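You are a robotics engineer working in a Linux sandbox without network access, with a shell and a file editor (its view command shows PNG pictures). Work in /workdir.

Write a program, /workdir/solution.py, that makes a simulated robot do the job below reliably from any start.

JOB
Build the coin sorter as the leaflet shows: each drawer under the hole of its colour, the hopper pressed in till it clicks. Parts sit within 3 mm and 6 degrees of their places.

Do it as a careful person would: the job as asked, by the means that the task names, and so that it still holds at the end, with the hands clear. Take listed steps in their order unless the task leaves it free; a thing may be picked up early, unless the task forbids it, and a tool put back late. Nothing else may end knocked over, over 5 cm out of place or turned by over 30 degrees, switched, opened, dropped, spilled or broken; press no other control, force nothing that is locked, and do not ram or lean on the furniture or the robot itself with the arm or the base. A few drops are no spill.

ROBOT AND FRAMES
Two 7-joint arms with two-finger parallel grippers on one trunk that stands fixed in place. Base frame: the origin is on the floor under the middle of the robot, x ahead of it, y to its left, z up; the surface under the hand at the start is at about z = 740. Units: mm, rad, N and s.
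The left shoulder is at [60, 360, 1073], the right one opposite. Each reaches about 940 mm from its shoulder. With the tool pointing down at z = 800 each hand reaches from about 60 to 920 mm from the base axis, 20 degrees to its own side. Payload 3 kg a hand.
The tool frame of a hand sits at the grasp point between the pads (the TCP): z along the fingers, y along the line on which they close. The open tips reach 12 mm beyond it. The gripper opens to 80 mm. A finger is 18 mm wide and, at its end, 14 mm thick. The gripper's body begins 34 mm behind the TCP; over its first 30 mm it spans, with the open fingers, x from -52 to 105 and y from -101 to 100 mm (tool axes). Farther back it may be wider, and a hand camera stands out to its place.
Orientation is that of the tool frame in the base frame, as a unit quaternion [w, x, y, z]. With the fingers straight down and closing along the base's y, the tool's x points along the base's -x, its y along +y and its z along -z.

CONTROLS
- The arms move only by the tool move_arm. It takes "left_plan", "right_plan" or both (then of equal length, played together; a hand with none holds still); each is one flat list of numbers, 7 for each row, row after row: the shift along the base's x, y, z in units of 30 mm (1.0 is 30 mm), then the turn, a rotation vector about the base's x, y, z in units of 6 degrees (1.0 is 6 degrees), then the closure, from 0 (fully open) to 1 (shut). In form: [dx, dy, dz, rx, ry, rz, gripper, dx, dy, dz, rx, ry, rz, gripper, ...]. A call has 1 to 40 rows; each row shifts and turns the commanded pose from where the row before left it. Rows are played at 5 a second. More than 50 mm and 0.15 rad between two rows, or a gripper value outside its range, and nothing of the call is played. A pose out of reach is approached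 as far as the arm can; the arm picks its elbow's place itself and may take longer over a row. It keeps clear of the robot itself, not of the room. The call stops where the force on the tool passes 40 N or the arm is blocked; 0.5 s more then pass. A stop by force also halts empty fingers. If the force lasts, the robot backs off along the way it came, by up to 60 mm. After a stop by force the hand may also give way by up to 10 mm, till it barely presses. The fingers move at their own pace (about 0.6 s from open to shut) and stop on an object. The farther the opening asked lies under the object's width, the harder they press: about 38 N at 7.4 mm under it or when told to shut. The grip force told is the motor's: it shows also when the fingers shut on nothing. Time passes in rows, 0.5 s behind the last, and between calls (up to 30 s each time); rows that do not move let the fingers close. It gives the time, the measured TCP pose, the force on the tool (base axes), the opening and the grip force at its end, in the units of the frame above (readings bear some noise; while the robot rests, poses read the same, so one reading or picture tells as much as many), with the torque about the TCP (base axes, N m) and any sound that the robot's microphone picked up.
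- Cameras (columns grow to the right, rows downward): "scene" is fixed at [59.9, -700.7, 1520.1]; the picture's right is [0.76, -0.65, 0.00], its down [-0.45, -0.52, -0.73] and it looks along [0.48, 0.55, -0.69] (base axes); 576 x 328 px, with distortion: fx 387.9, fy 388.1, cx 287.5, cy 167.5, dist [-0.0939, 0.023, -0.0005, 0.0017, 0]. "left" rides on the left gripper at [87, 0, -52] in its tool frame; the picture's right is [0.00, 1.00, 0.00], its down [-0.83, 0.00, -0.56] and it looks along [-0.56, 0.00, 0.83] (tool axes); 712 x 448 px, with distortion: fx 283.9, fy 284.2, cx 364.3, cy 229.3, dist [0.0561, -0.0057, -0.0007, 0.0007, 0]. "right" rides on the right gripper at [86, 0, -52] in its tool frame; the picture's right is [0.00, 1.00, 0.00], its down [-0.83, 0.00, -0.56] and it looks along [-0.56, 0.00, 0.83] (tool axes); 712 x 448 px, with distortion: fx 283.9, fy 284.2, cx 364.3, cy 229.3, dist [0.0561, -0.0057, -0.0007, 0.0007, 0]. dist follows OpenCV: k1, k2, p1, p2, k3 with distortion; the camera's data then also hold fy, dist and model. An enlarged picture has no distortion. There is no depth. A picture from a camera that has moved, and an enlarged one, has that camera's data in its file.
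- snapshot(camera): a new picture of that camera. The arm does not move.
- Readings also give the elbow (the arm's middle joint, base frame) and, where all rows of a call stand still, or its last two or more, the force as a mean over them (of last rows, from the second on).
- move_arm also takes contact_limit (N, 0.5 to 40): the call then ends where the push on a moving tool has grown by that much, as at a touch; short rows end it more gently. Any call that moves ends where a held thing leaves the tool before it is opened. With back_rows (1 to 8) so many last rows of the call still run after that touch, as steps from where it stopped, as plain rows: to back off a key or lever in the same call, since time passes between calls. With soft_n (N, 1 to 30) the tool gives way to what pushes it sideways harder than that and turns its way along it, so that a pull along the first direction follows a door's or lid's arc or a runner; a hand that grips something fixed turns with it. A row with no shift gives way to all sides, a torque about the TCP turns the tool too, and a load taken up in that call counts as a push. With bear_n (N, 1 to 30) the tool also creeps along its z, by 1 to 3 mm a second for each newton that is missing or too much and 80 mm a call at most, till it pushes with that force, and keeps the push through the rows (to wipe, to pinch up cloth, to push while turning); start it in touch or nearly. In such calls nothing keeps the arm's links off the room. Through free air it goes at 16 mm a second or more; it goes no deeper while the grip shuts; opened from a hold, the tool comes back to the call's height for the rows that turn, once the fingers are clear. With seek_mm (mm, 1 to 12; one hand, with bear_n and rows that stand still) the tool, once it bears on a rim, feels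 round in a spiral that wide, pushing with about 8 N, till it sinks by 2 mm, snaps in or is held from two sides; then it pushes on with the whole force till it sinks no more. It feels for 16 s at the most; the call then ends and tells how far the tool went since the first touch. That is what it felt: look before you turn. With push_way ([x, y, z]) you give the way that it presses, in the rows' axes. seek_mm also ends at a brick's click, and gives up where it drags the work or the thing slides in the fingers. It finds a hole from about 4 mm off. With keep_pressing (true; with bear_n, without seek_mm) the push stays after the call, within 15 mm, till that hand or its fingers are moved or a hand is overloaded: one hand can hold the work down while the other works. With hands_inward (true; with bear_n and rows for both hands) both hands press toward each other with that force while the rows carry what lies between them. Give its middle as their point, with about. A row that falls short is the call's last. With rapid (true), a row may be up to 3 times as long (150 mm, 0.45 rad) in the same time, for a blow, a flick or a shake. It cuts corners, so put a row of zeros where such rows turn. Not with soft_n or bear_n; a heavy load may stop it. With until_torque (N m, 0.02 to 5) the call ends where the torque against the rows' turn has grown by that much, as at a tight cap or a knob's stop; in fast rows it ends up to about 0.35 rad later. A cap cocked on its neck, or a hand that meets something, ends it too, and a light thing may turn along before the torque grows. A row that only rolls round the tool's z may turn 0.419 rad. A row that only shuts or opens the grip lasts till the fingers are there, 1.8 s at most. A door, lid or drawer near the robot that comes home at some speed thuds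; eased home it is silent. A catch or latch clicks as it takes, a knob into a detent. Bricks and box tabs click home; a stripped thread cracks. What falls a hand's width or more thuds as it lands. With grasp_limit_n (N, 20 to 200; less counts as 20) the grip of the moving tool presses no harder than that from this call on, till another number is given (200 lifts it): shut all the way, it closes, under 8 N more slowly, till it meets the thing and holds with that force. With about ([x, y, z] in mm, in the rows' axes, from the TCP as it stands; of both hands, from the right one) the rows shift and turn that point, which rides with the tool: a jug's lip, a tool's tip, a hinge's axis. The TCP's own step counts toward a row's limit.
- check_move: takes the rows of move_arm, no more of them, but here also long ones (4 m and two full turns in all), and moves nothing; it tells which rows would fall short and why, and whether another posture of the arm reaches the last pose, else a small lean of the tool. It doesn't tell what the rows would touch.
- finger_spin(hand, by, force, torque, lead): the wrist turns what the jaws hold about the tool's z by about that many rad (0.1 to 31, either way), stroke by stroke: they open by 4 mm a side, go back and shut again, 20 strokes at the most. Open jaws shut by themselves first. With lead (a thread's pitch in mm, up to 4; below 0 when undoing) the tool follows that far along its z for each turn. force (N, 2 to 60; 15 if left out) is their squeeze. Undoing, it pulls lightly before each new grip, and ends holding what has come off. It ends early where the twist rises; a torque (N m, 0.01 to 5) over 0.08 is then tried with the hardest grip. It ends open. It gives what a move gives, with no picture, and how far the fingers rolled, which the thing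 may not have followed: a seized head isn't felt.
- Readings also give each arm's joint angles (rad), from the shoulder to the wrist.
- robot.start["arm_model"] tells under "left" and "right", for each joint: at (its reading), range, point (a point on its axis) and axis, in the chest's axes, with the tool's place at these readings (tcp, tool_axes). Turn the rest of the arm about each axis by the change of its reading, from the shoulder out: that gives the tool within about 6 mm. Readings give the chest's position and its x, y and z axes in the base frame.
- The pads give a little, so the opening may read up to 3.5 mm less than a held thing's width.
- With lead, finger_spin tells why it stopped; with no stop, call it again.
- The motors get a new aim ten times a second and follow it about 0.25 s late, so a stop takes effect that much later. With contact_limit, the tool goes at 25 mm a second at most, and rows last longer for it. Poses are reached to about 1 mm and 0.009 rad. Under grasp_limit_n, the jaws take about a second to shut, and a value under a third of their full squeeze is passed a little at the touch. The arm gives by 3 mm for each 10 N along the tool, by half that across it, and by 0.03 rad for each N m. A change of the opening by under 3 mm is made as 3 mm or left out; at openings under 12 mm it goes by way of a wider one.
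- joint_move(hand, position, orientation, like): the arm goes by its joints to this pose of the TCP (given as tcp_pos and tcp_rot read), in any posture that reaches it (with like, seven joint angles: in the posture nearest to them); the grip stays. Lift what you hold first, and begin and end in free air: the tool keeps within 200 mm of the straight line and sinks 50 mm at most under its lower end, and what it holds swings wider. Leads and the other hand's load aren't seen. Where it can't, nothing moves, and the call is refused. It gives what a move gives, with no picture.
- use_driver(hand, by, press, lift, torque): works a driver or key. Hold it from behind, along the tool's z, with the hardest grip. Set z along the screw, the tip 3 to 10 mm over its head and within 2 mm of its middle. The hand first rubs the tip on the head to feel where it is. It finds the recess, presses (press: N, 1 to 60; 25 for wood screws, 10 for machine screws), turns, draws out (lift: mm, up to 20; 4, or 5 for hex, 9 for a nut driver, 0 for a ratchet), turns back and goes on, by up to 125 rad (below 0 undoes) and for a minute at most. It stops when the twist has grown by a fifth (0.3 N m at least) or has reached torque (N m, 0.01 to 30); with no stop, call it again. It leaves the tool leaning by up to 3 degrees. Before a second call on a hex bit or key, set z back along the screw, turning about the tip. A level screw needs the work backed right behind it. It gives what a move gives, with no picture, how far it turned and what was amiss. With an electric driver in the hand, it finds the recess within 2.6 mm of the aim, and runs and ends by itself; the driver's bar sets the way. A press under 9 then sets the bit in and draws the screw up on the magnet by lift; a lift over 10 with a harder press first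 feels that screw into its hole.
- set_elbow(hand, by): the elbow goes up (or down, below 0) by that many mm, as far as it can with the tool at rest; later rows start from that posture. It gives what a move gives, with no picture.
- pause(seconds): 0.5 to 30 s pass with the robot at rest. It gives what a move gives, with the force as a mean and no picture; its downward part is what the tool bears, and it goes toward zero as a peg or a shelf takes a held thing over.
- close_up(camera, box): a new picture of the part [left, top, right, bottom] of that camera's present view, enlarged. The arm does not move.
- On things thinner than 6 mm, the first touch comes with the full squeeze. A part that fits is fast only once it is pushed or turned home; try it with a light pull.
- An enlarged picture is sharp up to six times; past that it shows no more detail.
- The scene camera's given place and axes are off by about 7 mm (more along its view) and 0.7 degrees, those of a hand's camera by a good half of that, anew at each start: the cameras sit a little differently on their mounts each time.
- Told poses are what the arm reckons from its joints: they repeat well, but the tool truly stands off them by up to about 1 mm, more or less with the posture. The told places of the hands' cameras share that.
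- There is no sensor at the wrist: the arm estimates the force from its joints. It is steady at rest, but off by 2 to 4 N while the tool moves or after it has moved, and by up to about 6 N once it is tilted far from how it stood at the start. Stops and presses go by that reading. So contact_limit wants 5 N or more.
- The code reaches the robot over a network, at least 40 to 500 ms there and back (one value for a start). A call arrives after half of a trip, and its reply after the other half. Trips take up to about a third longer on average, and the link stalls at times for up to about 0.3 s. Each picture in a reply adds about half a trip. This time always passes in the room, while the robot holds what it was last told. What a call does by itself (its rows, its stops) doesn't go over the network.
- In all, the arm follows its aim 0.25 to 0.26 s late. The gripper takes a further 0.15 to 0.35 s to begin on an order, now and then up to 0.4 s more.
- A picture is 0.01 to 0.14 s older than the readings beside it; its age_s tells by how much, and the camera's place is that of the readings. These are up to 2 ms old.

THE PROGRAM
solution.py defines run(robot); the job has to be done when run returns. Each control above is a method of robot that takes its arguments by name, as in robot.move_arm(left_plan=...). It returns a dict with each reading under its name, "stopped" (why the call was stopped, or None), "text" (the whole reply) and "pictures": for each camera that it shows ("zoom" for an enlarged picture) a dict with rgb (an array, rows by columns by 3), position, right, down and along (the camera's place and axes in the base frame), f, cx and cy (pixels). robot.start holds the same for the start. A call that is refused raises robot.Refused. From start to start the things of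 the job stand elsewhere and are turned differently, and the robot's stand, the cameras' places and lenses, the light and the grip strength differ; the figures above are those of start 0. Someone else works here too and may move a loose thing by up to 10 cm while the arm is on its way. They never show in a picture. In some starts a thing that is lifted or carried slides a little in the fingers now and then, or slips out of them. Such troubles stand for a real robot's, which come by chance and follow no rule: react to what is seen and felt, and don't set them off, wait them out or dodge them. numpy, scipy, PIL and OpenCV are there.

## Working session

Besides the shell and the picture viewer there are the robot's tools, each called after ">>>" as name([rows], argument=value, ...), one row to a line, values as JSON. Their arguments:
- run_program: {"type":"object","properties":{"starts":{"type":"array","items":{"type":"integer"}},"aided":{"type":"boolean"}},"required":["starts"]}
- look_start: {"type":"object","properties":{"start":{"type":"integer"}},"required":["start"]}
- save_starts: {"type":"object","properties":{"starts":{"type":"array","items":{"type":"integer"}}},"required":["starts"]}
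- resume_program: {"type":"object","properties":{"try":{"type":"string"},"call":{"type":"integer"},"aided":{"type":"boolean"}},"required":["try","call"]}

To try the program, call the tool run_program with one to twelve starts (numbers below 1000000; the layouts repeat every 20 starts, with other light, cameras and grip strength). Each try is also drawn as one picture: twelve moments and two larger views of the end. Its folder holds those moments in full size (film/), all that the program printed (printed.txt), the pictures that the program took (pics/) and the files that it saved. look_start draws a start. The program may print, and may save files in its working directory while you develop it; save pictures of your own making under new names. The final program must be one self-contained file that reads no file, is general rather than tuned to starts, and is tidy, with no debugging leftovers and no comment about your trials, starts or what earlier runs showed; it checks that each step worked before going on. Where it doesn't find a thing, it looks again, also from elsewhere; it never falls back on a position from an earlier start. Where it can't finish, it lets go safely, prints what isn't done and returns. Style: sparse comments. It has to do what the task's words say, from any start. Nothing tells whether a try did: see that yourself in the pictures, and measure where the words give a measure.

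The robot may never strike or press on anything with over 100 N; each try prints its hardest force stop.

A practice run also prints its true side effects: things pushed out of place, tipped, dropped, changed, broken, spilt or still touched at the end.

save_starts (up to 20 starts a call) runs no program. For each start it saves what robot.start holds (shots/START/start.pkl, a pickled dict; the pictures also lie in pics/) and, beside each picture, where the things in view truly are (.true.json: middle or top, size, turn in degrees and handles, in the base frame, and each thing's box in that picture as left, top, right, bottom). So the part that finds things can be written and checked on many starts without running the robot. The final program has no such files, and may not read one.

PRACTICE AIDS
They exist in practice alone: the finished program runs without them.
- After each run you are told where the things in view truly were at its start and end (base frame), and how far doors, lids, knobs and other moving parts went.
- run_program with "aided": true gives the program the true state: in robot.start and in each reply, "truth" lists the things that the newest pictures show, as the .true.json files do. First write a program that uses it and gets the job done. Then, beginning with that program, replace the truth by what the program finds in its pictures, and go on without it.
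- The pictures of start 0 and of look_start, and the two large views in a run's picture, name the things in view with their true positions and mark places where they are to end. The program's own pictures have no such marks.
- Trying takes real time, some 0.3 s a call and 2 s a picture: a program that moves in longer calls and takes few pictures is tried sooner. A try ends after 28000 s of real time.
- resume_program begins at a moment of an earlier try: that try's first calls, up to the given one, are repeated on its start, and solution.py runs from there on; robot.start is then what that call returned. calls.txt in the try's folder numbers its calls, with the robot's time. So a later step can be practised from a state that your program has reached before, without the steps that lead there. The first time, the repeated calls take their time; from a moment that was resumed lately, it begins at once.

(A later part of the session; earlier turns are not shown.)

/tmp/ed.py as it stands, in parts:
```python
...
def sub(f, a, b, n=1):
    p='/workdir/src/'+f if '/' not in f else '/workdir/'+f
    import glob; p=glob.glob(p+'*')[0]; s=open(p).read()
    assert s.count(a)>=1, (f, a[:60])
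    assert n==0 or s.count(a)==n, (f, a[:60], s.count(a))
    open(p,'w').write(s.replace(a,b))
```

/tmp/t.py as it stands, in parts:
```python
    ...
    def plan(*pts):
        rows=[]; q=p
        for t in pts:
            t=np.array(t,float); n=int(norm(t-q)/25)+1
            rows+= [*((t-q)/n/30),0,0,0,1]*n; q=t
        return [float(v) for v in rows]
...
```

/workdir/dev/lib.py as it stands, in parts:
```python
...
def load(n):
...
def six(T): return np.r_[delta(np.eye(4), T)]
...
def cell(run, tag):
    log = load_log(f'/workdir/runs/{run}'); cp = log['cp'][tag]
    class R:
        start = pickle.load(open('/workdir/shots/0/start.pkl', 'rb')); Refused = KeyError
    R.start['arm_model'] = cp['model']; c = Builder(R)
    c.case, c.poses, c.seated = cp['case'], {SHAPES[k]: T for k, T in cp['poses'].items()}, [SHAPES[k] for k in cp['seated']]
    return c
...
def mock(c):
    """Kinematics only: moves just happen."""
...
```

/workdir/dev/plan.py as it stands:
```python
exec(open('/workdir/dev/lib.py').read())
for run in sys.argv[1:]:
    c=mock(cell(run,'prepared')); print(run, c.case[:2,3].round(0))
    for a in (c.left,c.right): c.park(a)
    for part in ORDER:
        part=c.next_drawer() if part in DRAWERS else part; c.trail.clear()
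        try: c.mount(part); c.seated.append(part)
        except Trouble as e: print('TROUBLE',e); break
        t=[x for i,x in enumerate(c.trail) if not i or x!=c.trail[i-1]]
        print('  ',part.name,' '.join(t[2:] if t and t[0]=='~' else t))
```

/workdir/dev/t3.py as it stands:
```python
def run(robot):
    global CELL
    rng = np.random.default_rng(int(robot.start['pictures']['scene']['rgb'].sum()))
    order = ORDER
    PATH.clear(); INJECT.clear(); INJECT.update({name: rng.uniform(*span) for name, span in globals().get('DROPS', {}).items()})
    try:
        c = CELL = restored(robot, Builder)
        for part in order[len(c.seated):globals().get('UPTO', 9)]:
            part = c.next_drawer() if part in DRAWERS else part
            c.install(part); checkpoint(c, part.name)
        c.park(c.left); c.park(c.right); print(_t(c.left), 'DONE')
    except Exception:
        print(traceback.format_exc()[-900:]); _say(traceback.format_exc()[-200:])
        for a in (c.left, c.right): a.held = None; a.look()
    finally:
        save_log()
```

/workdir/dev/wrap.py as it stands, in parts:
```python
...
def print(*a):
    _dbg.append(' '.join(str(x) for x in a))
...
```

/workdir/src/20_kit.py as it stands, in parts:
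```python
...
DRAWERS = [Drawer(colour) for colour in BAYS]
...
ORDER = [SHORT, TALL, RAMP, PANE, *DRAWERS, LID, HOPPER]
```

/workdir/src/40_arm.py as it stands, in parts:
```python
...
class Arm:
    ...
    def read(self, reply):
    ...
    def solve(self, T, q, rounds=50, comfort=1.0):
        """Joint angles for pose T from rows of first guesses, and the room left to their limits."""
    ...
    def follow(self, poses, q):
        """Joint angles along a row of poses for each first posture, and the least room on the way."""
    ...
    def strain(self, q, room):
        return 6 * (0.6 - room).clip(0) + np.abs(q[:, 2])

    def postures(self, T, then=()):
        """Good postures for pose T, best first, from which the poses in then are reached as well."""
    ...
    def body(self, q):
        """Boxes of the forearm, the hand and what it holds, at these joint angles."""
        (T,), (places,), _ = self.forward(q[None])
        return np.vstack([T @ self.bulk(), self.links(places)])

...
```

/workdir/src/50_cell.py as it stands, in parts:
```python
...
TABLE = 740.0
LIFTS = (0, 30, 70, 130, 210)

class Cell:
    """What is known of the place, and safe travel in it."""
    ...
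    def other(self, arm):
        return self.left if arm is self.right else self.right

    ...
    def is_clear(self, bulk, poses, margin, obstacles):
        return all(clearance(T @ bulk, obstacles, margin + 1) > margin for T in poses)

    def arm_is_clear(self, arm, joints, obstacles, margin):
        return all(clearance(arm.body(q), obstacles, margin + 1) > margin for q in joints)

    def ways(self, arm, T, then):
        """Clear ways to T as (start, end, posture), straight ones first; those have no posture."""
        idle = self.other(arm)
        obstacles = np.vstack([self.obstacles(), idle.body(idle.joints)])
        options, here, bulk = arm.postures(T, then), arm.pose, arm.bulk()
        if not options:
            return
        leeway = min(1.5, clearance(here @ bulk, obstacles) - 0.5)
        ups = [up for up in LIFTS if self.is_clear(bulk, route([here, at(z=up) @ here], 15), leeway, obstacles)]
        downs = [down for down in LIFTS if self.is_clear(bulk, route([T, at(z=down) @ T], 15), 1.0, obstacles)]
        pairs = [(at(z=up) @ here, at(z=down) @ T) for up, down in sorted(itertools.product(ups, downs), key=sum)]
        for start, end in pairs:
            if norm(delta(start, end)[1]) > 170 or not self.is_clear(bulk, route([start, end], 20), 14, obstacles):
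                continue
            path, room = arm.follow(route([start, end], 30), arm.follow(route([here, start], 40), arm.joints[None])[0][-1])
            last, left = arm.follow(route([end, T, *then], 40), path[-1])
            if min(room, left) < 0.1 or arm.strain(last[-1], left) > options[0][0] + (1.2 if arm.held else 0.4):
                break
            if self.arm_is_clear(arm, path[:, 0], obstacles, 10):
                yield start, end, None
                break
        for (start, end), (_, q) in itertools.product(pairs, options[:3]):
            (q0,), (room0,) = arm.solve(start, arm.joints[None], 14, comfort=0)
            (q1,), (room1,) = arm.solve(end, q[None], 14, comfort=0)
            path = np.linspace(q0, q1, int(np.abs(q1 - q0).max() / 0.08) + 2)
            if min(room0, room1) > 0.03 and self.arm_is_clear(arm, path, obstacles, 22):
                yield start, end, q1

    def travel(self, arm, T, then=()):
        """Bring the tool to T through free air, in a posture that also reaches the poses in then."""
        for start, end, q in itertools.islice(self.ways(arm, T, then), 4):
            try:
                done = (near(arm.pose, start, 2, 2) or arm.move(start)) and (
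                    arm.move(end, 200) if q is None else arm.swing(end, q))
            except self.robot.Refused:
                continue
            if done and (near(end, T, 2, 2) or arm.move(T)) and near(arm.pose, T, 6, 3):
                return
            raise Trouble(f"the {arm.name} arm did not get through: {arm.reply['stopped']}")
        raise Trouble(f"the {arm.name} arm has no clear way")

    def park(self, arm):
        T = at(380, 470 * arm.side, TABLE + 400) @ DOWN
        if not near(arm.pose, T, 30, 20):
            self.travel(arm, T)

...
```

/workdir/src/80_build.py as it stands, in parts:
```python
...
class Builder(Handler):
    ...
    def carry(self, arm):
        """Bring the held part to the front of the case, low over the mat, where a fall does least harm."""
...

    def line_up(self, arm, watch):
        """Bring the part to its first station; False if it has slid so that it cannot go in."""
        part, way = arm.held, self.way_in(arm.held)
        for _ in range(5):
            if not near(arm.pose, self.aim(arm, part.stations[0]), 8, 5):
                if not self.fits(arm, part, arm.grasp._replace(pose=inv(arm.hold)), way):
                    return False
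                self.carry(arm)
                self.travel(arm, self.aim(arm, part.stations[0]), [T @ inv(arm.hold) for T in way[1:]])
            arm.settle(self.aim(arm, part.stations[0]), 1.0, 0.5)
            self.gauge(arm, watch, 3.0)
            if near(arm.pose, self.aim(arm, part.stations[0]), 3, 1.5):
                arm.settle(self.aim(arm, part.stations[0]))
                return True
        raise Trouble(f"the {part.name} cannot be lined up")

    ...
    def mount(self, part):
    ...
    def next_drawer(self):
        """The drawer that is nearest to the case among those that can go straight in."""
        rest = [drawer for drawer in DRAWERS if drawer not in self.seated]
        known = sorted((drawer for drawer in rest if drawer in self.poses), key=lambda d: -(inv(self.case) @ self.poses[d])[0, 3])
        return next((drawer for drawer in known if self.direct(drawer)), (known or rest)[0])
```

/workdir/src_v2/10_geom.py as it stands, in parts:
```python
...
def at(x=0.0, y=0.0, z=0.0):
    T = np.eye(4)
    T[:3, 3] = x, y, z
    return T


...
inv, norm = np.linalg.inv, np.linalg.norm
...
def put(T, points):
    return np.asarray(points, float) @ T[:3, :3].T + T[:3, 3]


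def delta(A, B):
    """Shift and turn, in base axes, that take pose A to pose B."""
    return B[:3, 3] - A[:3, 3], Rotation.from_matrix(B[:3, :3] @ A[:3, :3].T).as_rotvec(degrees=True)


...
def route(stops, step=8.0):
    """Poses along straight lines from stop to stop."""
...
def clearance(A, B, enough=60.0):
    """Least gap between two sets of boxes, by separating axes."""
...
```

```bash
cd /workdir && cat dev/lib.py dev/wrap.py | head -220; cat evs ev dbg res
```

```text
import glob, pickle, sys, time
exec(''.join(open(f).read() for f in sorted(glob.glob('/workdir/src/*.py'))))
np.set_printoptions(suppress=True, linewidth=170, precision=2)
N=[0,1,2,3,4,5,8,9,10,11,12,13,14,15,16,18,19]
def load(n):
    d = pickle.load(open(f'/workdir/data/s{n}.pkl', 'rb'))
    gain={}
    for s in d['shots']:
        if s['tag']=='survey' and s['arm'] not in gain:
            v=View(s['pic'], d['mount'][s['arm']])
            gain[s['arm']]=np.array((170,170,160))/np.median(v.sample(v.rgb,v.project(put(s['tool'],grid((9,),(52,-52),0).repeat(4,0)+np.tile([[0,0,-2],[0,0,0],[0,0,2],[0,0,5]],(2,1))))[0][None])[0],0)
    for s in d['shots']:
        s['view'] = View(s['pic'], d['mount'][s['arm']], s['hands'], gain[s['arm']])
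    return d
TN={'ramp':'coin ramp','lid':'sorter lid','hopper':'coin hopper','pane':'front pane',**{c+' drawer':c+' coin drawer' for c in BAYS}}
MID={'ramp':(0,0,7.5),'lid':(0,0,25),'hopper':(0,0,15),**{c+' drawer':(-8.35,0,14) for c in BAYS}}
def truth(n):
    import json
    T={}
    for f in glob.glob(f'/workdir/shots/{n}/pics/*.true.json'):
        for t in json.load(open(f))['things']: T[t['name']]=t
    return T
def drawn(view, items=(), s=1.0, flip=True, others=NOTHING):
    im = cv2.resize(view.rgb.clip(0,255).astype(np.uint8)[..., ::-1], None, fx=s, fy=s, interpolation=cv2.INTER_CUBIC)
    for k, (shape, T) in enumerate(items):
        i, _ = view.visible_edges(shape, T, others)
        for u in view.project(put(T, shape.points[i]))[0]:
            cv2.circle(im, (int(round(((u[0]+.5)*s-.5)*4)), int(round(((u[1]+.5)*s-.5)*4))), 4, [(255,0,255),(255,255,0),(0,255,255)][k%3], -1, cv2.LINE_AA, 2)
    return np.ascontiguousarray(im[::-1, ::-1]) if flip else im
def sheet(ims, cols=2, out='/workdir/m.png', labels=None):
    h = max(i.shape[0] for i in ims); w = max(i.shape[1] for i in ims)
    W = np.zeros((h*((len(ims)+cols-1)//cols), w*cols, 3), np.uint8)
    for k, i in enumerate(ims):
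        i = i.copy()
        if labels: cv2.putText(i, str(labels[k]), (4, 16), 0, 0.55, (0, 255, 255), 1, cv2.LINE_AA)
        W[(k//cols)*h:(k//cols)*h+i.shape[0], (k%cols)*w:(k%cols)*w+i.shape[1]] = i
    cv2.imwrite(out, W)
def six(T): return np.r_[delta(np.eye(4), T)]
def load_log(path):
    log = pickle.load(open(path + '/log.pkl', 'rb'))
    if int(path.split('runs/')[1][:3]) <= 30:
        for d in [*log.get('cp', {}).values(), *log.get('outs', []), *log.get('snaps', [])]:
            if 'pane' in d['poses']: d['poses']['pane'] = d['poses']['pane'] @ rz(90)
    return log
def load_run(path):
    from PIL import Image
    log = load_log(path)
    files = sorted(glob.glob(path + '/pics/*_zoom.png'), key=lambda f: int(f.split('/')[-1].split('_')[0]))[-len(log['views']):]
    V = []
    for f, d in zip(files, log['views']):
        pic = dict(rgb=np.array(Image.open(f).convert('RGB')), f=d['f'], cx=d['centre'][0], cy=d['centre'][1], position=d['told'][:3, 3], right=d['told'][:3, 0], down=d['told'][:3, 1], along=d['told'][:3, 2])
        v = View(pic, d['mount'], d['hands'], d['gain']); v.tool, v.arm, v.time = d['tool'], d['arm'], d['time']; V.append(v)
    return log, V
SHAPES = {p.name: p for p in (TALL, SHORT, PANE, *LOOSE)}; SHAPES.update(case=CASE, marks=FINGER_MARKS)
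def measure(build, par, obs, reaches=(4, 3, 2, 2), slack=(2, 2, 2, 1, 1, 1), fixed=()):
    """obs: list of [views, T, others]; build(par) must keep the point count."""
    keys = [k for k in par if k not in fixed]; par = dict(par); T0 = [o[1] for o in obs]
    x = np.r_[[par[k] for k in keys], np.zeros(6 * len(obs))]; x0 = x.copy()
    def un(x):
        p = dict(par); p.update(zip(keys, x))
        return p, [T @ twist(m[:3], m[3:]) for T, m in zip(T0, x[len(keys):].reshape(-1, 6))]
    for reach in reaches:
        p, Ts = un(x); sh = build(p); M = []
        for k, (views, _, others) in enumerate(obs):
            for v in views:
                i, nr = v.visible_edges(sh, Ts[k], others)
                if not len(i): continue
                pix = v.project(put(Ts[k], sh.points[i]))[0]; o, st = v.edge_candidates(pix, nr, reach)
                b = (np.sqrt(st) * np.exp(-0.5 * (o / (0.6 * reach)) ** 2)).argmax(1); r = np.arange(len(i)); ok = st[r, b] > 4
                M.append((k, v, i[ok], nr[ok], ((pix * nr).sum(1) + o[r, b])[ok]))
        def res(x):
            p, Ts = un(x); P = build(p).points
            return np.concatenate([(v.project(put(Ts[k], P[i]))[0] * nr).sum(1) - pl for k, v, i, nr, pl in M] + [(x - x0)[:len(keys)] * 0.1, x[len(keys):] / np.tile(slack, len(obs))])
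        r = least_squares(res, x, loss='cauchy', f_scale=0.6); x = r.x
    p, Ts = un(x); sd = np.sqrt(np.diag(np.linalg.inv(r.jac.T @ r.jac)))
    print('med', np.median(abs(r.fun)).round(2), {k: (round(float(p[k]), 2), round(float(s), 2)) for k, s in zip(keys, sd)}); print(x[len(keys):].reshape(-1, 6))
    return p, Ts
def seg(s, path, n=6):
    for a, b in itertools.pairwise(np.array(path, float)):
        t = np.linspace(0, 1, n + 2)[1:-1, None]; s.points = np.vstack([s.points, a + t * (b - a)]); s.ways = np.vstack([s.ways, [(b - a) / norm(b - a)] * n])
class G:
    def __init__(s, p): s.__dict__.update(p)
SHAPES.update({p.name + ' stand': p.stand for p in (TALL, SHORT, PANE)})
def show(log, V, ks, name, s=1.0, shape=None, plain=False):
    ims = []
    for k in ks:
        fs = [f for f in log['fits'] if f['name'] == name and k in [a for a, _ in f['views']]]
        if not fs or plain: ims.append(drawn(V[k], [], s)); continue
        f = max(fs, key=lambda f: f['score']); V[k].place(dict(f['views'])[k])
        ims.append(drawn(V[k], [(shape or SHAPES[name], f['T'])], s, others=f['others']))
    return ims
SHAPES['landmark'] = HOPPER.landmark
def cell(run, tag):
    log = load_log(f'/workdir/runs/{run}'); cp = log['cp'][tag]
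    class R:
        start = pickle.load(open('/workdir/shots/0/start.pkl', 'rb')); Refused = KeyError
    R.start['arm_model'] = cp['model']; c = Builder(R)
    c.case, c.poses, c.seated = cp['case'], {SHAPES[k]: T for k, T in cp['poses'].items()}, [SHAPES[k] for k in cp['seated']]
    return c
def redo(run, k, log=None, V=None):
    if log is None: log, V = load_run('/workdir/runs/' + run)
    o = log['outs'][k]; c = redo.c = getattr(redo, 'c', None) or cell('024_start6', 'prepared')
    c.case, c.poses, c.seated = o['case'], {SHAPES[n]: T for n, T in o['poses'].items()}, [SHAPES[n] for n in o['seated']]
    return c, SHAPES[o['name']], [V[i] for i in o['views']], o
def crop(view, point, items=(), r=90, s=2, image=None, others=NOTHING):
    im = drawn(view, items, s, flip=False, others=others) if image is None else cv2.cvtColor(cv2.resize((image * 127 + 128).astype(np.uint8), None, fx=s, fy=s), cv2.COLOR_GRAY2BGR)
    u, d = view.project(point); h = int(r * view.f / d * s)
    return cv2.resize(cv2.getRectSubPix(im, (2 * h, 2 * h), tuple(float(x) for x in u * s)), (300, 300))[::-1, ::-1].copy()
def mock(c):
    """Kinematics only: moves just happen."""
    c.trail = []
    def note(arm):
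        if arm.held:
            p = put(inv(c.case) @ arm.pose @ arm.hold, corners(arm.held.boxes)); c.trail.append('%d,%d,%d' % (*p.mean(0)[:2], p[:, 2].min()))
    def rows(arm, move, turn, count, **o):
        T = nudged(arm.pose, move, turn); q, room = arm.follow(route([arm.pose, T], 20), arm.joints[None])
        if np.min(room) < 0: c.trail.append('SHORT')
        arm.pose, arm.joints = T, q[-1][0]; note(arm); return True
    def jump(arm, T, q): arm.pose, arm.joints = T, q; c.trail.append('~'); note(arm); return True
    def set_width(arm, w): arm.width = w if w else getattr(arm, 'next', 0)
    for a in (c.left, c.right):
        a.rows, a.jump, a.set_width = rows.__get__(a), jump.__get__(a), set_width.__get__(a)
        a.rest = lambda *x: None; a.look = lambda *x, **k: G(dict(rgb=0)); a.frame = lambda p: None
    def recheck(arm, part, r): return True
    def grip(arm, part, pick):
        arm.next = pick.grasp.width - 0.7; return Handler.grip(c, arm, part, pick)
    c.recheck, c.grip, c.gauge, c.gauge_hold, c.locate, c.inspect = recheck, grip, lambda *a: None, lambda *a: None, lambda p: None, lambda *a: True
    c.press = lambda arm: True
    return c

# ---- development only
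import pickle, time, traceback
np.set_printoptions(suppress=True, linewidth=170, precision=2)
LOG = dict(views=[], fits=[])
def six(T): return np.r_[delta(np.eye(4), T)]
_look, _fit = Arm.look, fit
def _dev_look(self, points=None, frame=None):
    v = _look(self, points, frame); v.number = len(LOG['views'])
    LOG['views'].append(dict(arm=self.name, tool=self.pose, width=self.width, gain=self.gain, mount=self.mount, hands=v.hands, told=v.told, f=v.f, centre=v.centre, time=self.reply['time']))
    return v
Arm.look = _dev_look
def fit(shape, T, views, others=NOTHING, *a, **k):
    out = _fit(shape, T, views, others, *a, **k)
    LOG['fits'].append(dict(name=getattr(shape, 'name', 'case' if shape is CASE else 'marks'), start=T, T=out[0], score=out[1], views=[(v.number, v.pose) for v in views], others=others, a=a, k=k))
    return out
def save_log():
    pickle.dump(LOG, open('log.pkl', 'wb'))
def true_things(arm):
    return {t['name']: t for t in (arm.reply.get('truth') or [])}
_jump = Arm.jump
def _dev_jump(self, T, q):
    try:
        return _jump(self, T, q)
    except self.robot.Refused as e:
        print('REFUSED', self.name, self.pose[:3, 3], T[:3, 3], self.joints, q, str(e)[:300]); raise
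Arm.jump = _dev_jump
def _traced(cls, name, after):
    f = getattr(cls, name)
    def g(self, *a, **k):
        out = f(self, *a, **k); after(self, out, *a, **k); return out
    setattr(cls, name, g)
def _t(arm): return 't%.0f' % arm.reply['time']
_traced(Finder, 'find_hold', lambda s, out, arm, w, d: print(_t(arm), ' gauge', arm.held.name, len(w), 'off', np.r_[delta(arm.held.seat, inv(s.case) @ arm.held_pose())].round(1), 'dr', delta(arm.pose, arm.drift @ arm.pose)[0].round(1), 'hold', six(arm.hold @ arm.grasp.pose).round(1)[[0, 2, 4]], 'sc', round(out, 2), 'v', len(LOG['views']) - 1))
_traced(Builder, 'inspect', lambda s, out, arm, part: print(_t(arm), 'INSPECT', part.name, out, round(LOG['fits'][-1]['score'], 2), np.r_[delta(part.seat, inv(s.case) @ LOG['fits'][-1]['T'])].round(1), 'v', len(LOG['views']) - 1))
_traced(Handler, 'lay_down', lambda s, out, arm, T: print(_t(arm), 'LAID', six(inv(s.case) @ T).round(0)))
_traced(Finder, 'recheck', lambda s, out, arm, part, r: print(_t(arm), ' recheck', part.name, out, round(max(f['score'] for f in LOG['fits'][-3:]), 2), 'v', len(LOG['views']) - 1))
_traced(Handler, 'grip', lambda s, out, arm, part, p: print(_t(arm), 'grip', part.name, arm.name, out, arm.width, six(p.grasp.pose @ inv(DOWN)).round(0), p.away[:3, 3].round(0), '' if p.out is None else p.out[:3, 3].round(0), 'snug' * bool(p.snug)))
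_traced(Finder, 'locate', lambda s, out, part: print('located', part.name, six(inv(s.case) @ s.poses[part]).round(1), round(max(f['score'] for f in LOG['fits'][-3:]), 2), 'v', len(LOG['views']) - 1))
_read = Arm.read
def _dev_read(self, reply):
    snd = {k: v for k, v in reply.items() if 'sound' in k or 'hear' in k}
    if reply['stopped'] or snd:
        print('t%.0f' % reply['time'], '  !', self.name, str(reply['stopped'])[:110], snd or '', np.array(reply[self.name + '_ft_force']), np.array(reply[self.name + '_tcp_pos']))
    return _read(self, reply)
Arm.read = _dev_read
import builtins
_dbg = []
_say = print
def print(*a):
    _dbg.append(' '.join(str(x) for x in a))
def save_log():
    pickle.dump(LOG, open('log.pkl', 'wb'))
    open('dbg.txt', 'w').write('\n'.join(_dbg) + '\n')
for _p in (TALL, SHORT, PANE): _p.stand.name = _p.name + ' stand'

def checkpoint(c, tag):
    c.left.rest()
    st = c.robot.start
    LOG.setdefault('cp', {})[tag] = dict(time=c.left.reply['time'], case=c.case, poses={p.name: T for p, T in c.poses.items()}, seated=[p.name for p in c.seated],
        arms={a.name: (a.mount, a.gain) for a in (c.left, c.right)}, model=st['arm_model'],
        pics={k: dict(v, rgb=np.zeros((448, 712, 0))) for k, v in st['pictures'].items()})
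def restored(robot, cls):
    if 'CP' not in globals():
        c = cls(robot); c.prepare(); checkpoint(c, 'prepared'); return c
    robot.start = {**robot.start, 'arm_model': CP['model'], 'pictures': CP['pics']}
    c = cls(robot); P = {p.name: p for p in (TALL, SHORT, PANE, *LOOSE)}
    c.case, c.poses, c.seated = CP['case'], {P[k]: T for k, T in CP['poses'].items()}, [P[k] for k in CP['seated']]
    for a in (c.left, c.right): a.mount, a.gain = CP['arms'][a.name]
    return c
HOPPER.landmark.name = 'landmark'
_fh = Finder.find_hold
def _dev_fh(self, arm, views, doubt):
    h = arm.hold; out = _fh(self, arm, views, doubt)
    if not near(h @ arm.grasp.pose, arm.hold @ arm.grasp.pose, 2.5, 2): print(_t(arm), 'SLID', arm.held.name, six(arm.hold @ inv(h)).round(1)[[0, 2, 4]], round(out, 2), 'v', len(LOG['views']) - 1)
    return out
Finder.find_hold = _dev_fh
_traced(Handler, 'hand_over', lambda s, out, arm, p: print(_t(arm), 'HANDOVER from', arm.name, out))
def snaps(c, point, tag):
    for a in (c.left, c.right): a.held = None
    arm = c.arms_for(point)[0]; arm.set_width(80); c.park(c.other(arm))
    for dist, dirs in ((300, FROM_ABOVE), (240, FROM_ASIDE), (240, FROM_ASIDE[2:])):
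        with suppress(Trouble):
            v = c.view_from(arm, point, dist, dirs)
            LOG.setdefault('snaps', []).append(dict(tag=tag, view=v.number, case=c.case, poses={p.name: T for p, T in c.poses.items()}, truth=arm.reply.get('truth')))
_traced(Finder, 'make_out', lambda s, out, part, views, spot: (print('  make_out', part.name, None if out[0] is None else (put(inv(s.case) @ out[0], part.points.mean(0)).round(0), (inv(s.case) @ out[0])[:3, 2].round(2)), round(out[1], 2), 'v', [v.number for v in views]), LOG.setdefault('outs', []).append(dict(name=part.name, T=out[0], views=[v.number for v in views], spot=spot, case=s.case, poses={p.name: T for p, T in s.poses.items()}, seated=[p.name for p in s.seated]))))
_traced(Handler, 'rake', lambda s, out, part: print('RAKED', part.name))
_mount = Builder.mount
def _dev_mount(self, part):
    try: return _mount(self, part)
    except (Trouble, Slipped) as e:
#!/bin/bash
# usage: evs NNN [lines]
for d in /workdir/runs/$1_*; do r=$(basename $d); echo "== $r"; /workdir/ev $r 5000 | grep -v -E "INSPECT .* True|'snap'" | sed -E 's/stopped in row [0-9]+ (left|right) hand//; s/: the held thing left.*one/ LEFT/; s/\[0 0 50\.\]//g; s/ v \[([0-9]+),[0-9,]*\]/ v\1/; s/\.,/,/g; s/\.\]/]/g' > /tmp/evs.txt; awk '/INJECTED|MISHAP|False|Error/{f=1} f' /tmp/evs.txt | head -${2:-25}; tail -1 /tmp/evs.txt; done
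#!/bin/bash
# events only
/workdir/dbg $1 5000 | grep -v -E '^path|gauge|recheck.*True|located' | sed -E 's/array//g; s/ divider//; s/make_out/mo/; s/[()]//g; s/, /,/g; s/ ,/,/g' | cut -c1-140 | head -${2:-40}
#!/bin/bash
# usage: dbg run [tail]
grep -v -e REFUSED -e '^  File' -e '^    ' /workdir/runs/$1/dbg.txt | sed -e 's/  */ /g; s/\[ /[/g; s/ \]/]/g; s/\. / /g; s/-0 /0 /g; s/: the force on the tool changed.*\(\[.*\] \[\)/ F \1/' | cut -c1-200 | tail -${2:-100}
#!/usr/bin/env python3
import sys, pickle, base64, subprocess
run, tag, script = sys.argv[1:4]
cp = pickle.load(open(f'/workdir/runs/{run}/log.pkl', 'rb'))['cp'][tag]
calls = [l.split() for l in open(f'/workdir/runs/{run}/calls.txt')]
n = min(calls, key=lambda c: abs(float(c[1]) - cp['time']))
open('/tmp/cp.py', 'w').write(f"import base64\nCP = pickle.loads(base64.b64decode({base64.b64encode(pickle.dumps(cp))!r}))\n")
subprocess.run(['/workdir/mk', '/tmp/cp.py', script]); print(run, n)
```

```bash
cd /workdir && ./mk dev/t3.py && time python3 dev/plan.py 031_start69 031_start27; diff src_v2/80_build.py src/80_build.py; diff src_v2/20_kit.py src/20_kit.py
```

```text
031_start69 [547. -50.]
   short divider -38,164,14 -38,164,41 ~ -38,164,71 ~ -53,-29,244 -53,-29,34 -53,-29,40 12,-29,40 12,-29,-10
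   tall divider 46,164,41 -53,164,41 -53,164,111 ~ -53,29,164 -53,29,34 -53,29,56 12,29,56 12,29,-9
   ramp -99,295,38 -89,264,39 -89,264,14 -89,264,-10 -89,264,12 -89,264,39 -89,264,109 -61,3,164 -61,3,34 -61,3,119 12,3,117 12,0,68 12,0,37
   pane 65,-262,14 65,-262,41 ~ -56,-262,71 -56,-262,41 -56,0,64 -56,0,34 -56,0,118 -16,0,116 -16,0,31
   yellow drawer -130,22,37 -130,22,167 ~ -143,240,39 -143,240,14 -143,240,-10 ~ -132,125,10 -132,125,38 -60,0,152 -60,0,22 -57,0,0 -34,0,0 4,0,0
   red drawer -143,240,12 -143,240,39 -60,-59,151 -60,-59,21 -57,-59,0 -34,-59,0 4,-59,0
   green drawer -177,-90,10 -177,-90,37 -167,-263,39 -167,-263,14 -167,-263,-10 -167,-263,12 -167,-263,39 -60,59,152 -60,59,22 -57,59,0 -34,59,0 4,59,0
   lid -26,-240,30 -26,-240,100 -128,14,139 ~ -77,-13,186 -77,-13,216 ~ -73,-1,153 -73,-1,123 12,-1,121 12,-1,106
   hopper -156,-196,9 -156,-196,37 ~ -66,59,335 -66,59,125 12,59,123 12,59,109
031_start27 [ 747. -149.]
   short divider -38,164,14 -38,164,41 -38,164,71 ~ -53,-29,244 -53,-29,34 -53,-29,40 12,-29,40 12,-29,-9
   tall divider 46,164,41 -53,164,41 ~ -53,29,244 -53,29,34 -53,29,56 12,29,56 12,29,-9
   ramp -161,242,38 -61,3,64 -61,3,34 -61,3,119 12,3,117 12,0,68 12,0,37
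   pane 65,-262,41 ~ -56,-261,41 -56,0,64 -56,0,34 -56,0,118 -16,0,116 -16,0,31
   red drawer -160,0,38 -160,0,68 ~ -60,-59,151 -60,-59,21 -57,-59,0 -34,-59,0 4,-59,0
   yellow drawer -106,85,39 -106,85,169 ~ -119,240,109 -119,240,39 -119,240,14 -119,240,-10 ~ -119,240,12 -119,240,39 -60,0,152 -60,0,21 -57,0,0 -34,0,0 4,0,0
   green drawer -182,-82,38 -182,-82,68 ~ -60,59,152 -60,59,22 -57,59,0 -34,59,0 4,59,0
   lid -159,-293,38 -73,-2,74 -73,-2,123 12,-2,121 12,-2,106
   hopper -193,-198,11 -193,-198,39 -66,59,155 -66,59,125 12,59,123 12,59,109
50c50
<         return norm(move) < (4 if part is HOPPER else 2.2) and norm(turn[:2] if part.round else turn) < 3
---
>         return norm(move) < part.play and norm(turn[:2] if part.round else turn) < 3
55,62c55,66
<     def post(self, watcher, part):
<         """Put the free hand where its camera will see the part go in, and note what is behind."""
<         first = self.way_in(part)[0]
<         for distance, (yaw, slant) in itertools.product((300, 360), part.watch):
<             with suppress(Trouble):
<                 self.travel(watcher, aimed(put(at(z=-12) @ first, part.points.mean(0)), distance, -yaw * watcher.side, slant))
<                 frame = watcher.frame(np.r_[corners(first @ part.boxes), put(self.case, CASE.points)])
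<                 return Watch(watcher, frame, watcher.look(frame=frame).rgb)
---
>     def post(self, arm):
>         """Put the free hand where its camera will see the held part go in, and note what is behind."""
>         part, watcher, first = arm.held, self.other(arm), self.way_in(arm.held)[0]
>         busy = np.vstack([NOTHING, *(arm.body(q) for _, q in arm.postures(first @ inv(arm.hold))[:1])])
>         for distance, (yaw, slant) in itertools.product((300, 350, 400), part.watch):
>             T = aimed(put(at(z=-12) @ first, part.points.mean(0)), distance, -yaw * watcher.side, slant)
>             if all(clearance(watcher.body(q), busy) > 25 for _, q in watcher.postures(T)[:1]):
>                 with suppress(Trouble):
>                     self.travel(watcher, T)
>                     frame = watcher.frame(np.r_[corners(first @ part.boxes), put(self.case, CASE.points)])
>                     return Watch(watcher, frame, watcher.look(frame=frame).rgb)
>         self.park(watcher)
64a69,84
>     def carry(self, arm):
>         """Bring the held part to the front of the case, low over the mat, where a fall does least harm."""
>         part, obstacles = arm.held, self.obstacles()
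>         tools = [T @ inv(arm.hold) for T in self.way_in(part)]
>         here, there = (put(inv(self.case), corners(T @ arm.hold @ part.boxes)) for T in (arm.pose, tools[0]))
>         forward, lowered = there[:, 0].mean() - here[:, 0].mean(), min(0, MAT + 45 - there[:, 2].min())
>         if norm((here - there).mean(0)[:2]) < 100:
>             return
>         stops = [(at(*self.case[:3, 0] * forward) @ arm.pose, ())] if forward < -40 else []
>         for stop, then in [*stops, (at(z=lowered) @ tools[0], tools)]:
>             for T in (at(z=rise) @ stop for rise in (0, 20, 40, 70)):
>                 if clearance(T @ arm.bulk(), obstacles) > 15:
>                     with suppress(Trouble):
>                         self.travel(arm, T, then)
>                     break
> 
71a92
>                 self.carry(arm)
101c122
<         watch = self.post(self.other(arm), part)
---
>         watch = self.post(arm)
119c119
<     colour, opaque, watch, foot, turns, landmark = "pale", True, (), 0.0, (0, 45, -45), CASE
---
>     colour, opaque, watch, foot, turns, landmark, play = "pale", True, (), 0.0, (0, 45, -45), CASE, 2.2
136c136
<     watch, twins = ((95, 55), (85, 50), (75, 45)), (np.eye(4), rz(180))
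---
>     contrast, watch, twins = 7.0, ((95, 55), (85, 50), (75, 45)), (np.eye(4), rz(180))
140c140
<                          [(-8, 0, 125), (-0.3, 0, height - 13)], [(-0.3, 0, -1)])
---
>                          [(-66, 0, height - 13), (-0.3, 0, height - 13)], [(-0.3, 0, -1)])
158c158
<     turns = (-90, -45, 0)
---
>     turns, play = (-90, -45, 0), 3.0
163c163
<                          [(0, 3, 96), (0, 0, 29)], [(0, 0, -2)])
---
>                          [(-74, 3, 80), (0, 3, 78), (0, 0, 29)], [(0, 0, -2)])
185,186c185,186
<     """Origin on the middle of its top edge."""
<     opaque, contrast, watch = False, 6.0, ((25, 62), (35, 55), (45, 55), (30, 45))
---
>     """Origin on the middle of its top edge, x along the sheet."""
>     opaque, contrast, watch = False, 6.0, ((25, 62), (35, 55), (45, 55))
190,195c190,195
<         super().__init__("pane", at(-16.1, 0, 32.5 + 75), [(0, 0, 104)], [(0, 0, -1)])
<         self.solid((-1.5, 1.5), (-85.7, 85.7), (-75, 0))
<         self.prism(rectangle((-1.5, 1.5), (-85.7, 85.7)), (-75, 0))
<         self.keep_in_holder(at(*HOLDERS["pane"][:2, 3], MAT + 2 + 75), HOLDERS["pane"])
<         self.grasps = [pinch((0, 0, -11), yaw, 0, 3, 22) for yaw in (90, -90)]
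<         self.sites = [(grid((0,), range(-76, 77, 38), -9, -66), 0, 3), (grid((0,), range(-66, 67, 22), -37.5), 2, 75)]
---
>         super().__init__("pane", at(-16.1, 0, 32.5 + 75) @ rz(90), [(-40, 0, 86), (0, 0, 84)], [(0, 0, -1)])
>         self.solid((-85.7, 85.7), (-1.5, 1.5), (-75, 0))
>         self.prism(rectangle((-85.7, 85.7), (-1.5, 1.5)), (-75, 0))
>         self.keep_in_holder(at(*HOLDERS["pane"][:2, 3], MAT + 2 + 75) @ rz(90), HOLDERS["pane"])
>         self.grasps = [pinch((0, 0, -11), yaw, 0, 3, 22, yaw / 90) for yaw in (0, 180)]
>         self.sites = [(grid(range(-76, 77, 38), (0,), -9, -66), 1, 3), (grid(range(-66, 67, 22), (0,), -37.5), 2, 75)]
229c229
<         super().__init__("lid", at(11.5, 0, RIM), [(-66, 0, 26), (0, 0, 14)], [(0, 0, -1)])
---
>         super().__init__("lid", at(11.5, 0, RIM), [(-86, 0, 16), (0, 0, 14)], [(0, 0, -1)])
245c245
<     colour, round, twins = "orange", True, [rz(turn) for turn in range(0, 360, 30)]
---
>     colour, round, play, twins = "orange", True, 4.0, [rz(turn) for turn in range(0, 360, 30)]
248c248
<         super().__init__("hopper", lid.seat @ at(*lid.HOLE), [(0, 0, 26)], [(0, 0, 1.5)])
---
>         super().__init__("hopper", lid.seat @ at(*lid.HOLE), [(-80, 0, 18), (0, 0, 16)], [(0, 0, 1.5)])
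267c267
< ORDER = [TALL, SHORT, RAMP, PANE, *DRAWERS, LID, HOPPER]
---
> ORDER = [SHORT, TALL, RAMP, PANE, *DRAWERS, LID, HOPPER]
real	0m22.231s
user	0m21.832s
sys	0m0.045s
```

```bash
cd /workdir && cat dev/ed.py && sed -n '/^_mount = /,$p' dev/wrap.py
```

```text
import sys
def sub(f, a, b, n=1):
    p='/workdir/src/'+f if '/' not in f else '/workdir/'+f
    import glob; p=glob.glob(p+'*')[0]; s=open(p).read()
    assert s.count(a)>=1, (f, a[:60])
    assert n==0 or s.count(a)==n, (f, a[:60], s.count(a))
    open(p,'w').write(s.replace(a,b))
_mount = Builder.mount
def _dev_mount(self, part):
    try: return _mount(self, part)
    except (Trouble, Slipped) as e:
        print(_t(self.left), 'MISHAP', e, 'v', len(LOG['views']) - 1); raise
Builder.mount = _dev_mount
INJECT = {}
_rows = Arm.rows
PATH = {}
def _note(self):
    if self.held and 'CELL' in globals(): PATH.setdefault(self.held.name, []).append(put(inv(CELL.case) @ self.pose @ self.hold, corners(self.held.boxes)))
_traced(Arm, 'read', lambda s, out, r: _note(s))
def show_path(name):
    P = [np.r_[p.mean(0)[:2], p[:, 2].min()].round(0).astype(int) for p in PATH.pop(name, [])]; Q = P[:1]
    for p in P:
        if norm(p - Q[-1]) > 12: Q.append(p)
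    print('path', name, ' '.join('%d,%d,%d' % tuple(p) for p in Q))
_traced(Builder, 'install', lambda s, out, part: show_path(part.name))
def _dev_rows(self, move, turn, count, **options):
    name = self.held and self.held.name
    if name in INJECT and norm(move) > 8 and self.grip == 1:
        INJECT[name] -= norm(move)
        if INJECT[name] < 0:
            f = 1 + INJECT.pop(name) / norm(move)
            _rows(self, move * f, turn * f, int(count * f) + 1, **options)
            print(_t(self), 'INJECTED drop', name, put(inv(CELL.case) @ self.held_pose(), self.held.points.mean(0)).round(0))
            self.set_width(self.width + 8); self.set_width(0)
    return _rows(self, move, turn, count, **options)
Arm.rows = _dev_rows
```

```bash
cd /workdir && cat > /tmp/e.py <<'EOF'
exec(open('/workdir/dev/ed.py').read())
s=open('/workdir/src/50_cell.py').read()
a=s.index('    def ways(self'); b=s.index('    def travel(self')
new='''    def turnings(self, arm, T, obstacles):
        """Poses near T, in a clear line from it, where a longer way can begin or end, each with the height of the load."""
        bulk, found = arm.bulk(), []
        for back, up in itertools.product((0, 50, 100), (-85, -45, *LIFTS)) if arm.held else [(0, up) for up in LIFTS]:
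            turning = at(-back, 0, up) @ T
            height = put(turning @ arm.hold, arm.held.points)[:, 2].min() - TABLE if arm.held else 0
            margin = min(10 if back or up < 0 else 1.5, clearance(T @ bulk, obstacles) - 0.5)
            if (height > 45 or not arm.held) and clearance(turning @ bulk, obstacles) > 14:
                found += [(turning, height)] * self.is_clear(bulk, route([T, turning], 15), margin, obstacles)
        return found

    def ways(self, arm, T, then):
        """Clear ways to T as (start, end, posture); straight ones have no posture. Short ones that keep a load low come first."""
        idle = self.other(arm)
        obstacles = np.vstack([self.obstacles(), idle.body(idle.joints)])
        options, here, bulk = arm.postures(T, then), arm.pose, arm.bulk()
        if not options or clearance(T @ bulk, obstacles) < 1:
            return
        plans, straight = [], True
        for (start, first), (end, last) in itertools.product(*(self.turnings(arm, P, obstacles) for P in (here, T))):
            legs = norm(np.diff([P[:3, 3] for P in (here, start, end, T)], axis=0), axis=1)
            toll = legs @ (30 + np.array((first, max(first, last), last)))
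            plans += [(toll, start, end, None), *((toll * (1.5 + k / 2), start, end, q) for k, (_, q) in enumerate(options[:3]))]
        for _, start, end, q in sorted(plans, key=lambda plan: plan[0])[:400]:
            if q is not None:
                (q0,), (room0,) = arm.solve(start, arm.joints[None], 14, comfort=0)
                (q1,), (room1,) = arm.solve(end, q[None], 14, comfort=0)
                path = np.linspace(q0, q1, int(np.abs(q1 - q0).max() / 0.08) + 2)
                if min(room0, room1) > 0.03 and self.arm_is_clear(arm, path, obstacles, 22):
                    yield start, end, q1
            elif straight and norm(delta(start, end)[1]) < 170 and self.is_clear(bulk, route([start, end], 20), 14, obstacles):
                path, room = arm.follow(route([start, end], 30), arm.follow(route([here, start], 40), arm.joints[None])[0][-1])
                rest, left = arm.follow(route([end, T, *then], 40), path[-1])
                straight = min(room, left) > 0.1 and arm.strain(rest[-1], left) < options[0][0] + (1.2 if arm.held else 0.4)
                if straight and self.arm_is_clear(arm, path[:, 0], obstacles, 10):
                    straight = False
                    yield start, end, None

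'''
open('/workdir/src/50_cell.py','w').write(s[:a]+new+s[b:])
sub('50','LIFTS = (0, 30, 70, 130, 210)','LIFTS = (0, 25, 50, 85, 130, 210)')
s=open('/workdir/src/80_build.py').read()
a=s.index('    def carry(self'); b=s.index('    def line_up(self')
open('/workdir/src/80_build.py','w').write(s[:a]+s[b:])
sub('80','                self.carry(arm)\n','')
EOF
cp -r src src_v3; python3 /tmp/e.py && time python3 dev/plan.py 031_start69 031_start27
```

```text
031_start69 [547. -50.]
   short divider -38,164,14 -38,164,41 ~ -138,164,91 ~ -153,-29,90 -53,-29,40 12,-29,40 12,-29,-10
   tall divider 46,164,41 -53,164,91 ~ -103,29,106 -53,29,56 12,29,56 12,29,-9
   ramp -99,295,38 -89,264,39 -89,264,14 -89,264,-10 -89,264,12 -89,264,39 -161,3,34 -61,3,119 12,3,117 12,0,68 12,0,37
   pane 65,-262,14 65,-262,41 ~ -34,-262,66 -56,0,73 -56,0,118 -16,0,116 -16,0,31
   yellow drawer -130,22,37 -180,21,87 ~ -193,239,89 -143,240,39 -143,240,14 -143,240,-10 ~ -132,125,10 -132,125,38 -110,0,47 -60,0,22 -57,0,0 -34,0,0 4,0,0
   red drawer -143,240,12 -143,240,39 -110,-59,46 -60,-59,21 -57,-59,0 -34,-59,0 4,-59,0
   green drawer -177,-90,10 -177,-90,37 -167,-263,39 -167,-263,14 -167,-263,-10 -167,-263,12 -167,-263,39 -110,59,47 -60,59,22 -57,59,0 -34,59,0 4,59,0
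   lid -26,-240,30 -76,-240,55 -178,14,54 -128,14,139 ~ -77,-13,186 ~ -73,-1,173 -73,-1,123 12,-1,121 12,-1,106
TROUBLE the right arm has no clear way
031_start27 [ 747. -149.]
TROUBLE the left arm has no clear way
real	0m17.025s
user	0m17.098s
sys	0m0.076s
```

```bash
cd /workdir && cat > /tmp/t.py <<'EOF'
exec(open('/workdir/dev/lib.py').read())
import traceback
_w=Cell.ways
def ways(self, arm, T, then):
    n=0
    for w in _w(self, arm, T, then): n+=1; yield w
    idle = self.other(arm); obstacles = np.vstack([self.obstacles(), idle.body(idle.joints)])
    print('exhausted', arm.name, n, len(arm.postures(T, then)), clearance(T@arm.bulk(), obstacles), [[(P2[:3,3]-P[:3,3]).round(0).tolist() for P2,_ in self.turnings(arm,P,obstacles)] for P in (arm.pose,T)], six(inv(self.case)@arm.pose), six(inv(self.case)@T))
Cell.ways=ways
for run in sys.argv[1:]:
    c=mock(cell(run,'prepared'))
    for a in (c.left,c.right): c.park(a)
    for part in ORDER:
        part=c.next_drawer() if part in DRAWERS else part; c.trail.clear()
        try: c.mount(part); c.seated.append(part)
        except Trouble as e: print('TROUBLE',part.name,e, c.trail); break
EOF
python3 /tmp/t.py 031_start69 031_start27
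```

```text
exhausted right 0 2 25.799999999989907 [[[0.0, 0.0, 0.0], [0.0, 0.0, 25.0], [0.0, 0.0, 50.0], [0.0, 0.0, 85.0], [0.0, 0.0, 130.0], [0.0, 0.0, 210.0], [-50.0, 0.0, 0.0], [-50.0, 0.0, 25.0], [-50.0, 0.0, 50.0], [-50.0, 0.0, 85.0], [-50.0, 0.0, 130.0], [-50.0, 0.0, 210.0], [-100.0, 0.0, 0.0], [-100.0, 0.0, 25.0], [-100.0, 0.0, 50.0], [-100.0, 0.0, 85.0], [-100.0, 0.0, 130.0], [-100.0, 0.0, 210.0]], [[0.0, 0.0, 0.0], [0.0, 0.0, 25.0], [0.0, 0.0, 50.0], [0.0, 0.0, 85.0], [0.0, 0.0, 130.0], [0.0, 0.0, 210.0], [-50.0, 0.0, -45.0], [-50.0, 0.0, 0.0], [-50.0, 0.0, 25.0], [-50.0, 0.0, 50.0], [-50.0, 0.0, 85.0], [-50.0, 0.0, 130.0], [-50.0, 0.0, 210.0], [-100.0, 0.0, -85.0], [-100.0, 0.0, -45.0], [-100.0, 0.0, 0.0], [-100.0, 0.0, 25.0], [-100.0, 0.0, 50.0], [-100.0, 0.0, 85.0], [-100.0, 0.0, 130.0], [-100.0, 0.0, 210.0]]] [-156.84 -196.44   63.73 -126.57 -126.79   -0.83] [-67.    59.8  151.7  127.28 127.28  -0.  ]
TROUBLE hopper the right arm has no clear way ['~', '-156,-196,9', '-156,-196,37']
exhausted left 0 3 39.999999999968054 [[[0.0, 0.0, 0.0], [0.0, 0.0, 25.0], [0.0, 0.0, 50.0], [0.0, 0.0, 85.0], [0.0, 0.0, 130.0], [0.0, 0.0, 210.0], [-50.0, 0.0, 0.0], [-50.0, 0.0, 25.0], [-50.0, 0.0, 50.0], [-50.0, 0.0, 85.0], [-50.0, 0.0, 130.0], [-50.0, 0.0, 210.0], [-100.0, 0.0, 0.0], [-100.0, 0.0, 25.0], [-100.0, 0.0, 50.0], [-100.0, 0.0, 85.0], [-100.0, 0.0, 130.0], [-100.0, 0.0, 210.0]], [[0.0, 0.0, 0.0], [0.0, 0.0, 25.0], [0.0, 0.0, 50.0], [0.0, 0.0, 85.0], [0.0, 0.0, 130.0], [0.0, 0.0, 210.0], [-50.0, 0.0, 0.0], [-50.0, 0.0, 25.0], [-50.0, 0.0, 50.0], [-50.0, 0.0, 85.0], [-50.0, 0.0, 130.0], [-50.0, 0.0, 210.0], [-100.0, 0.0, 0.0], [-100.0, 0.0, 25.0], [-100.0, 0.0, 50.0], [-100.0, 0.0, 85.0], [-100.0, 0.0, 130.0], [-100.0, 0.0, 210.0]]] [-38.7  183.6   95.8   87.95 -87.95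  54.96] [-72.15 -29.65  94.   152.65  -0.    95.39]
TROUBLE short divider the left arm has no clear way ['-38,164,14', '-38,164,41']
```

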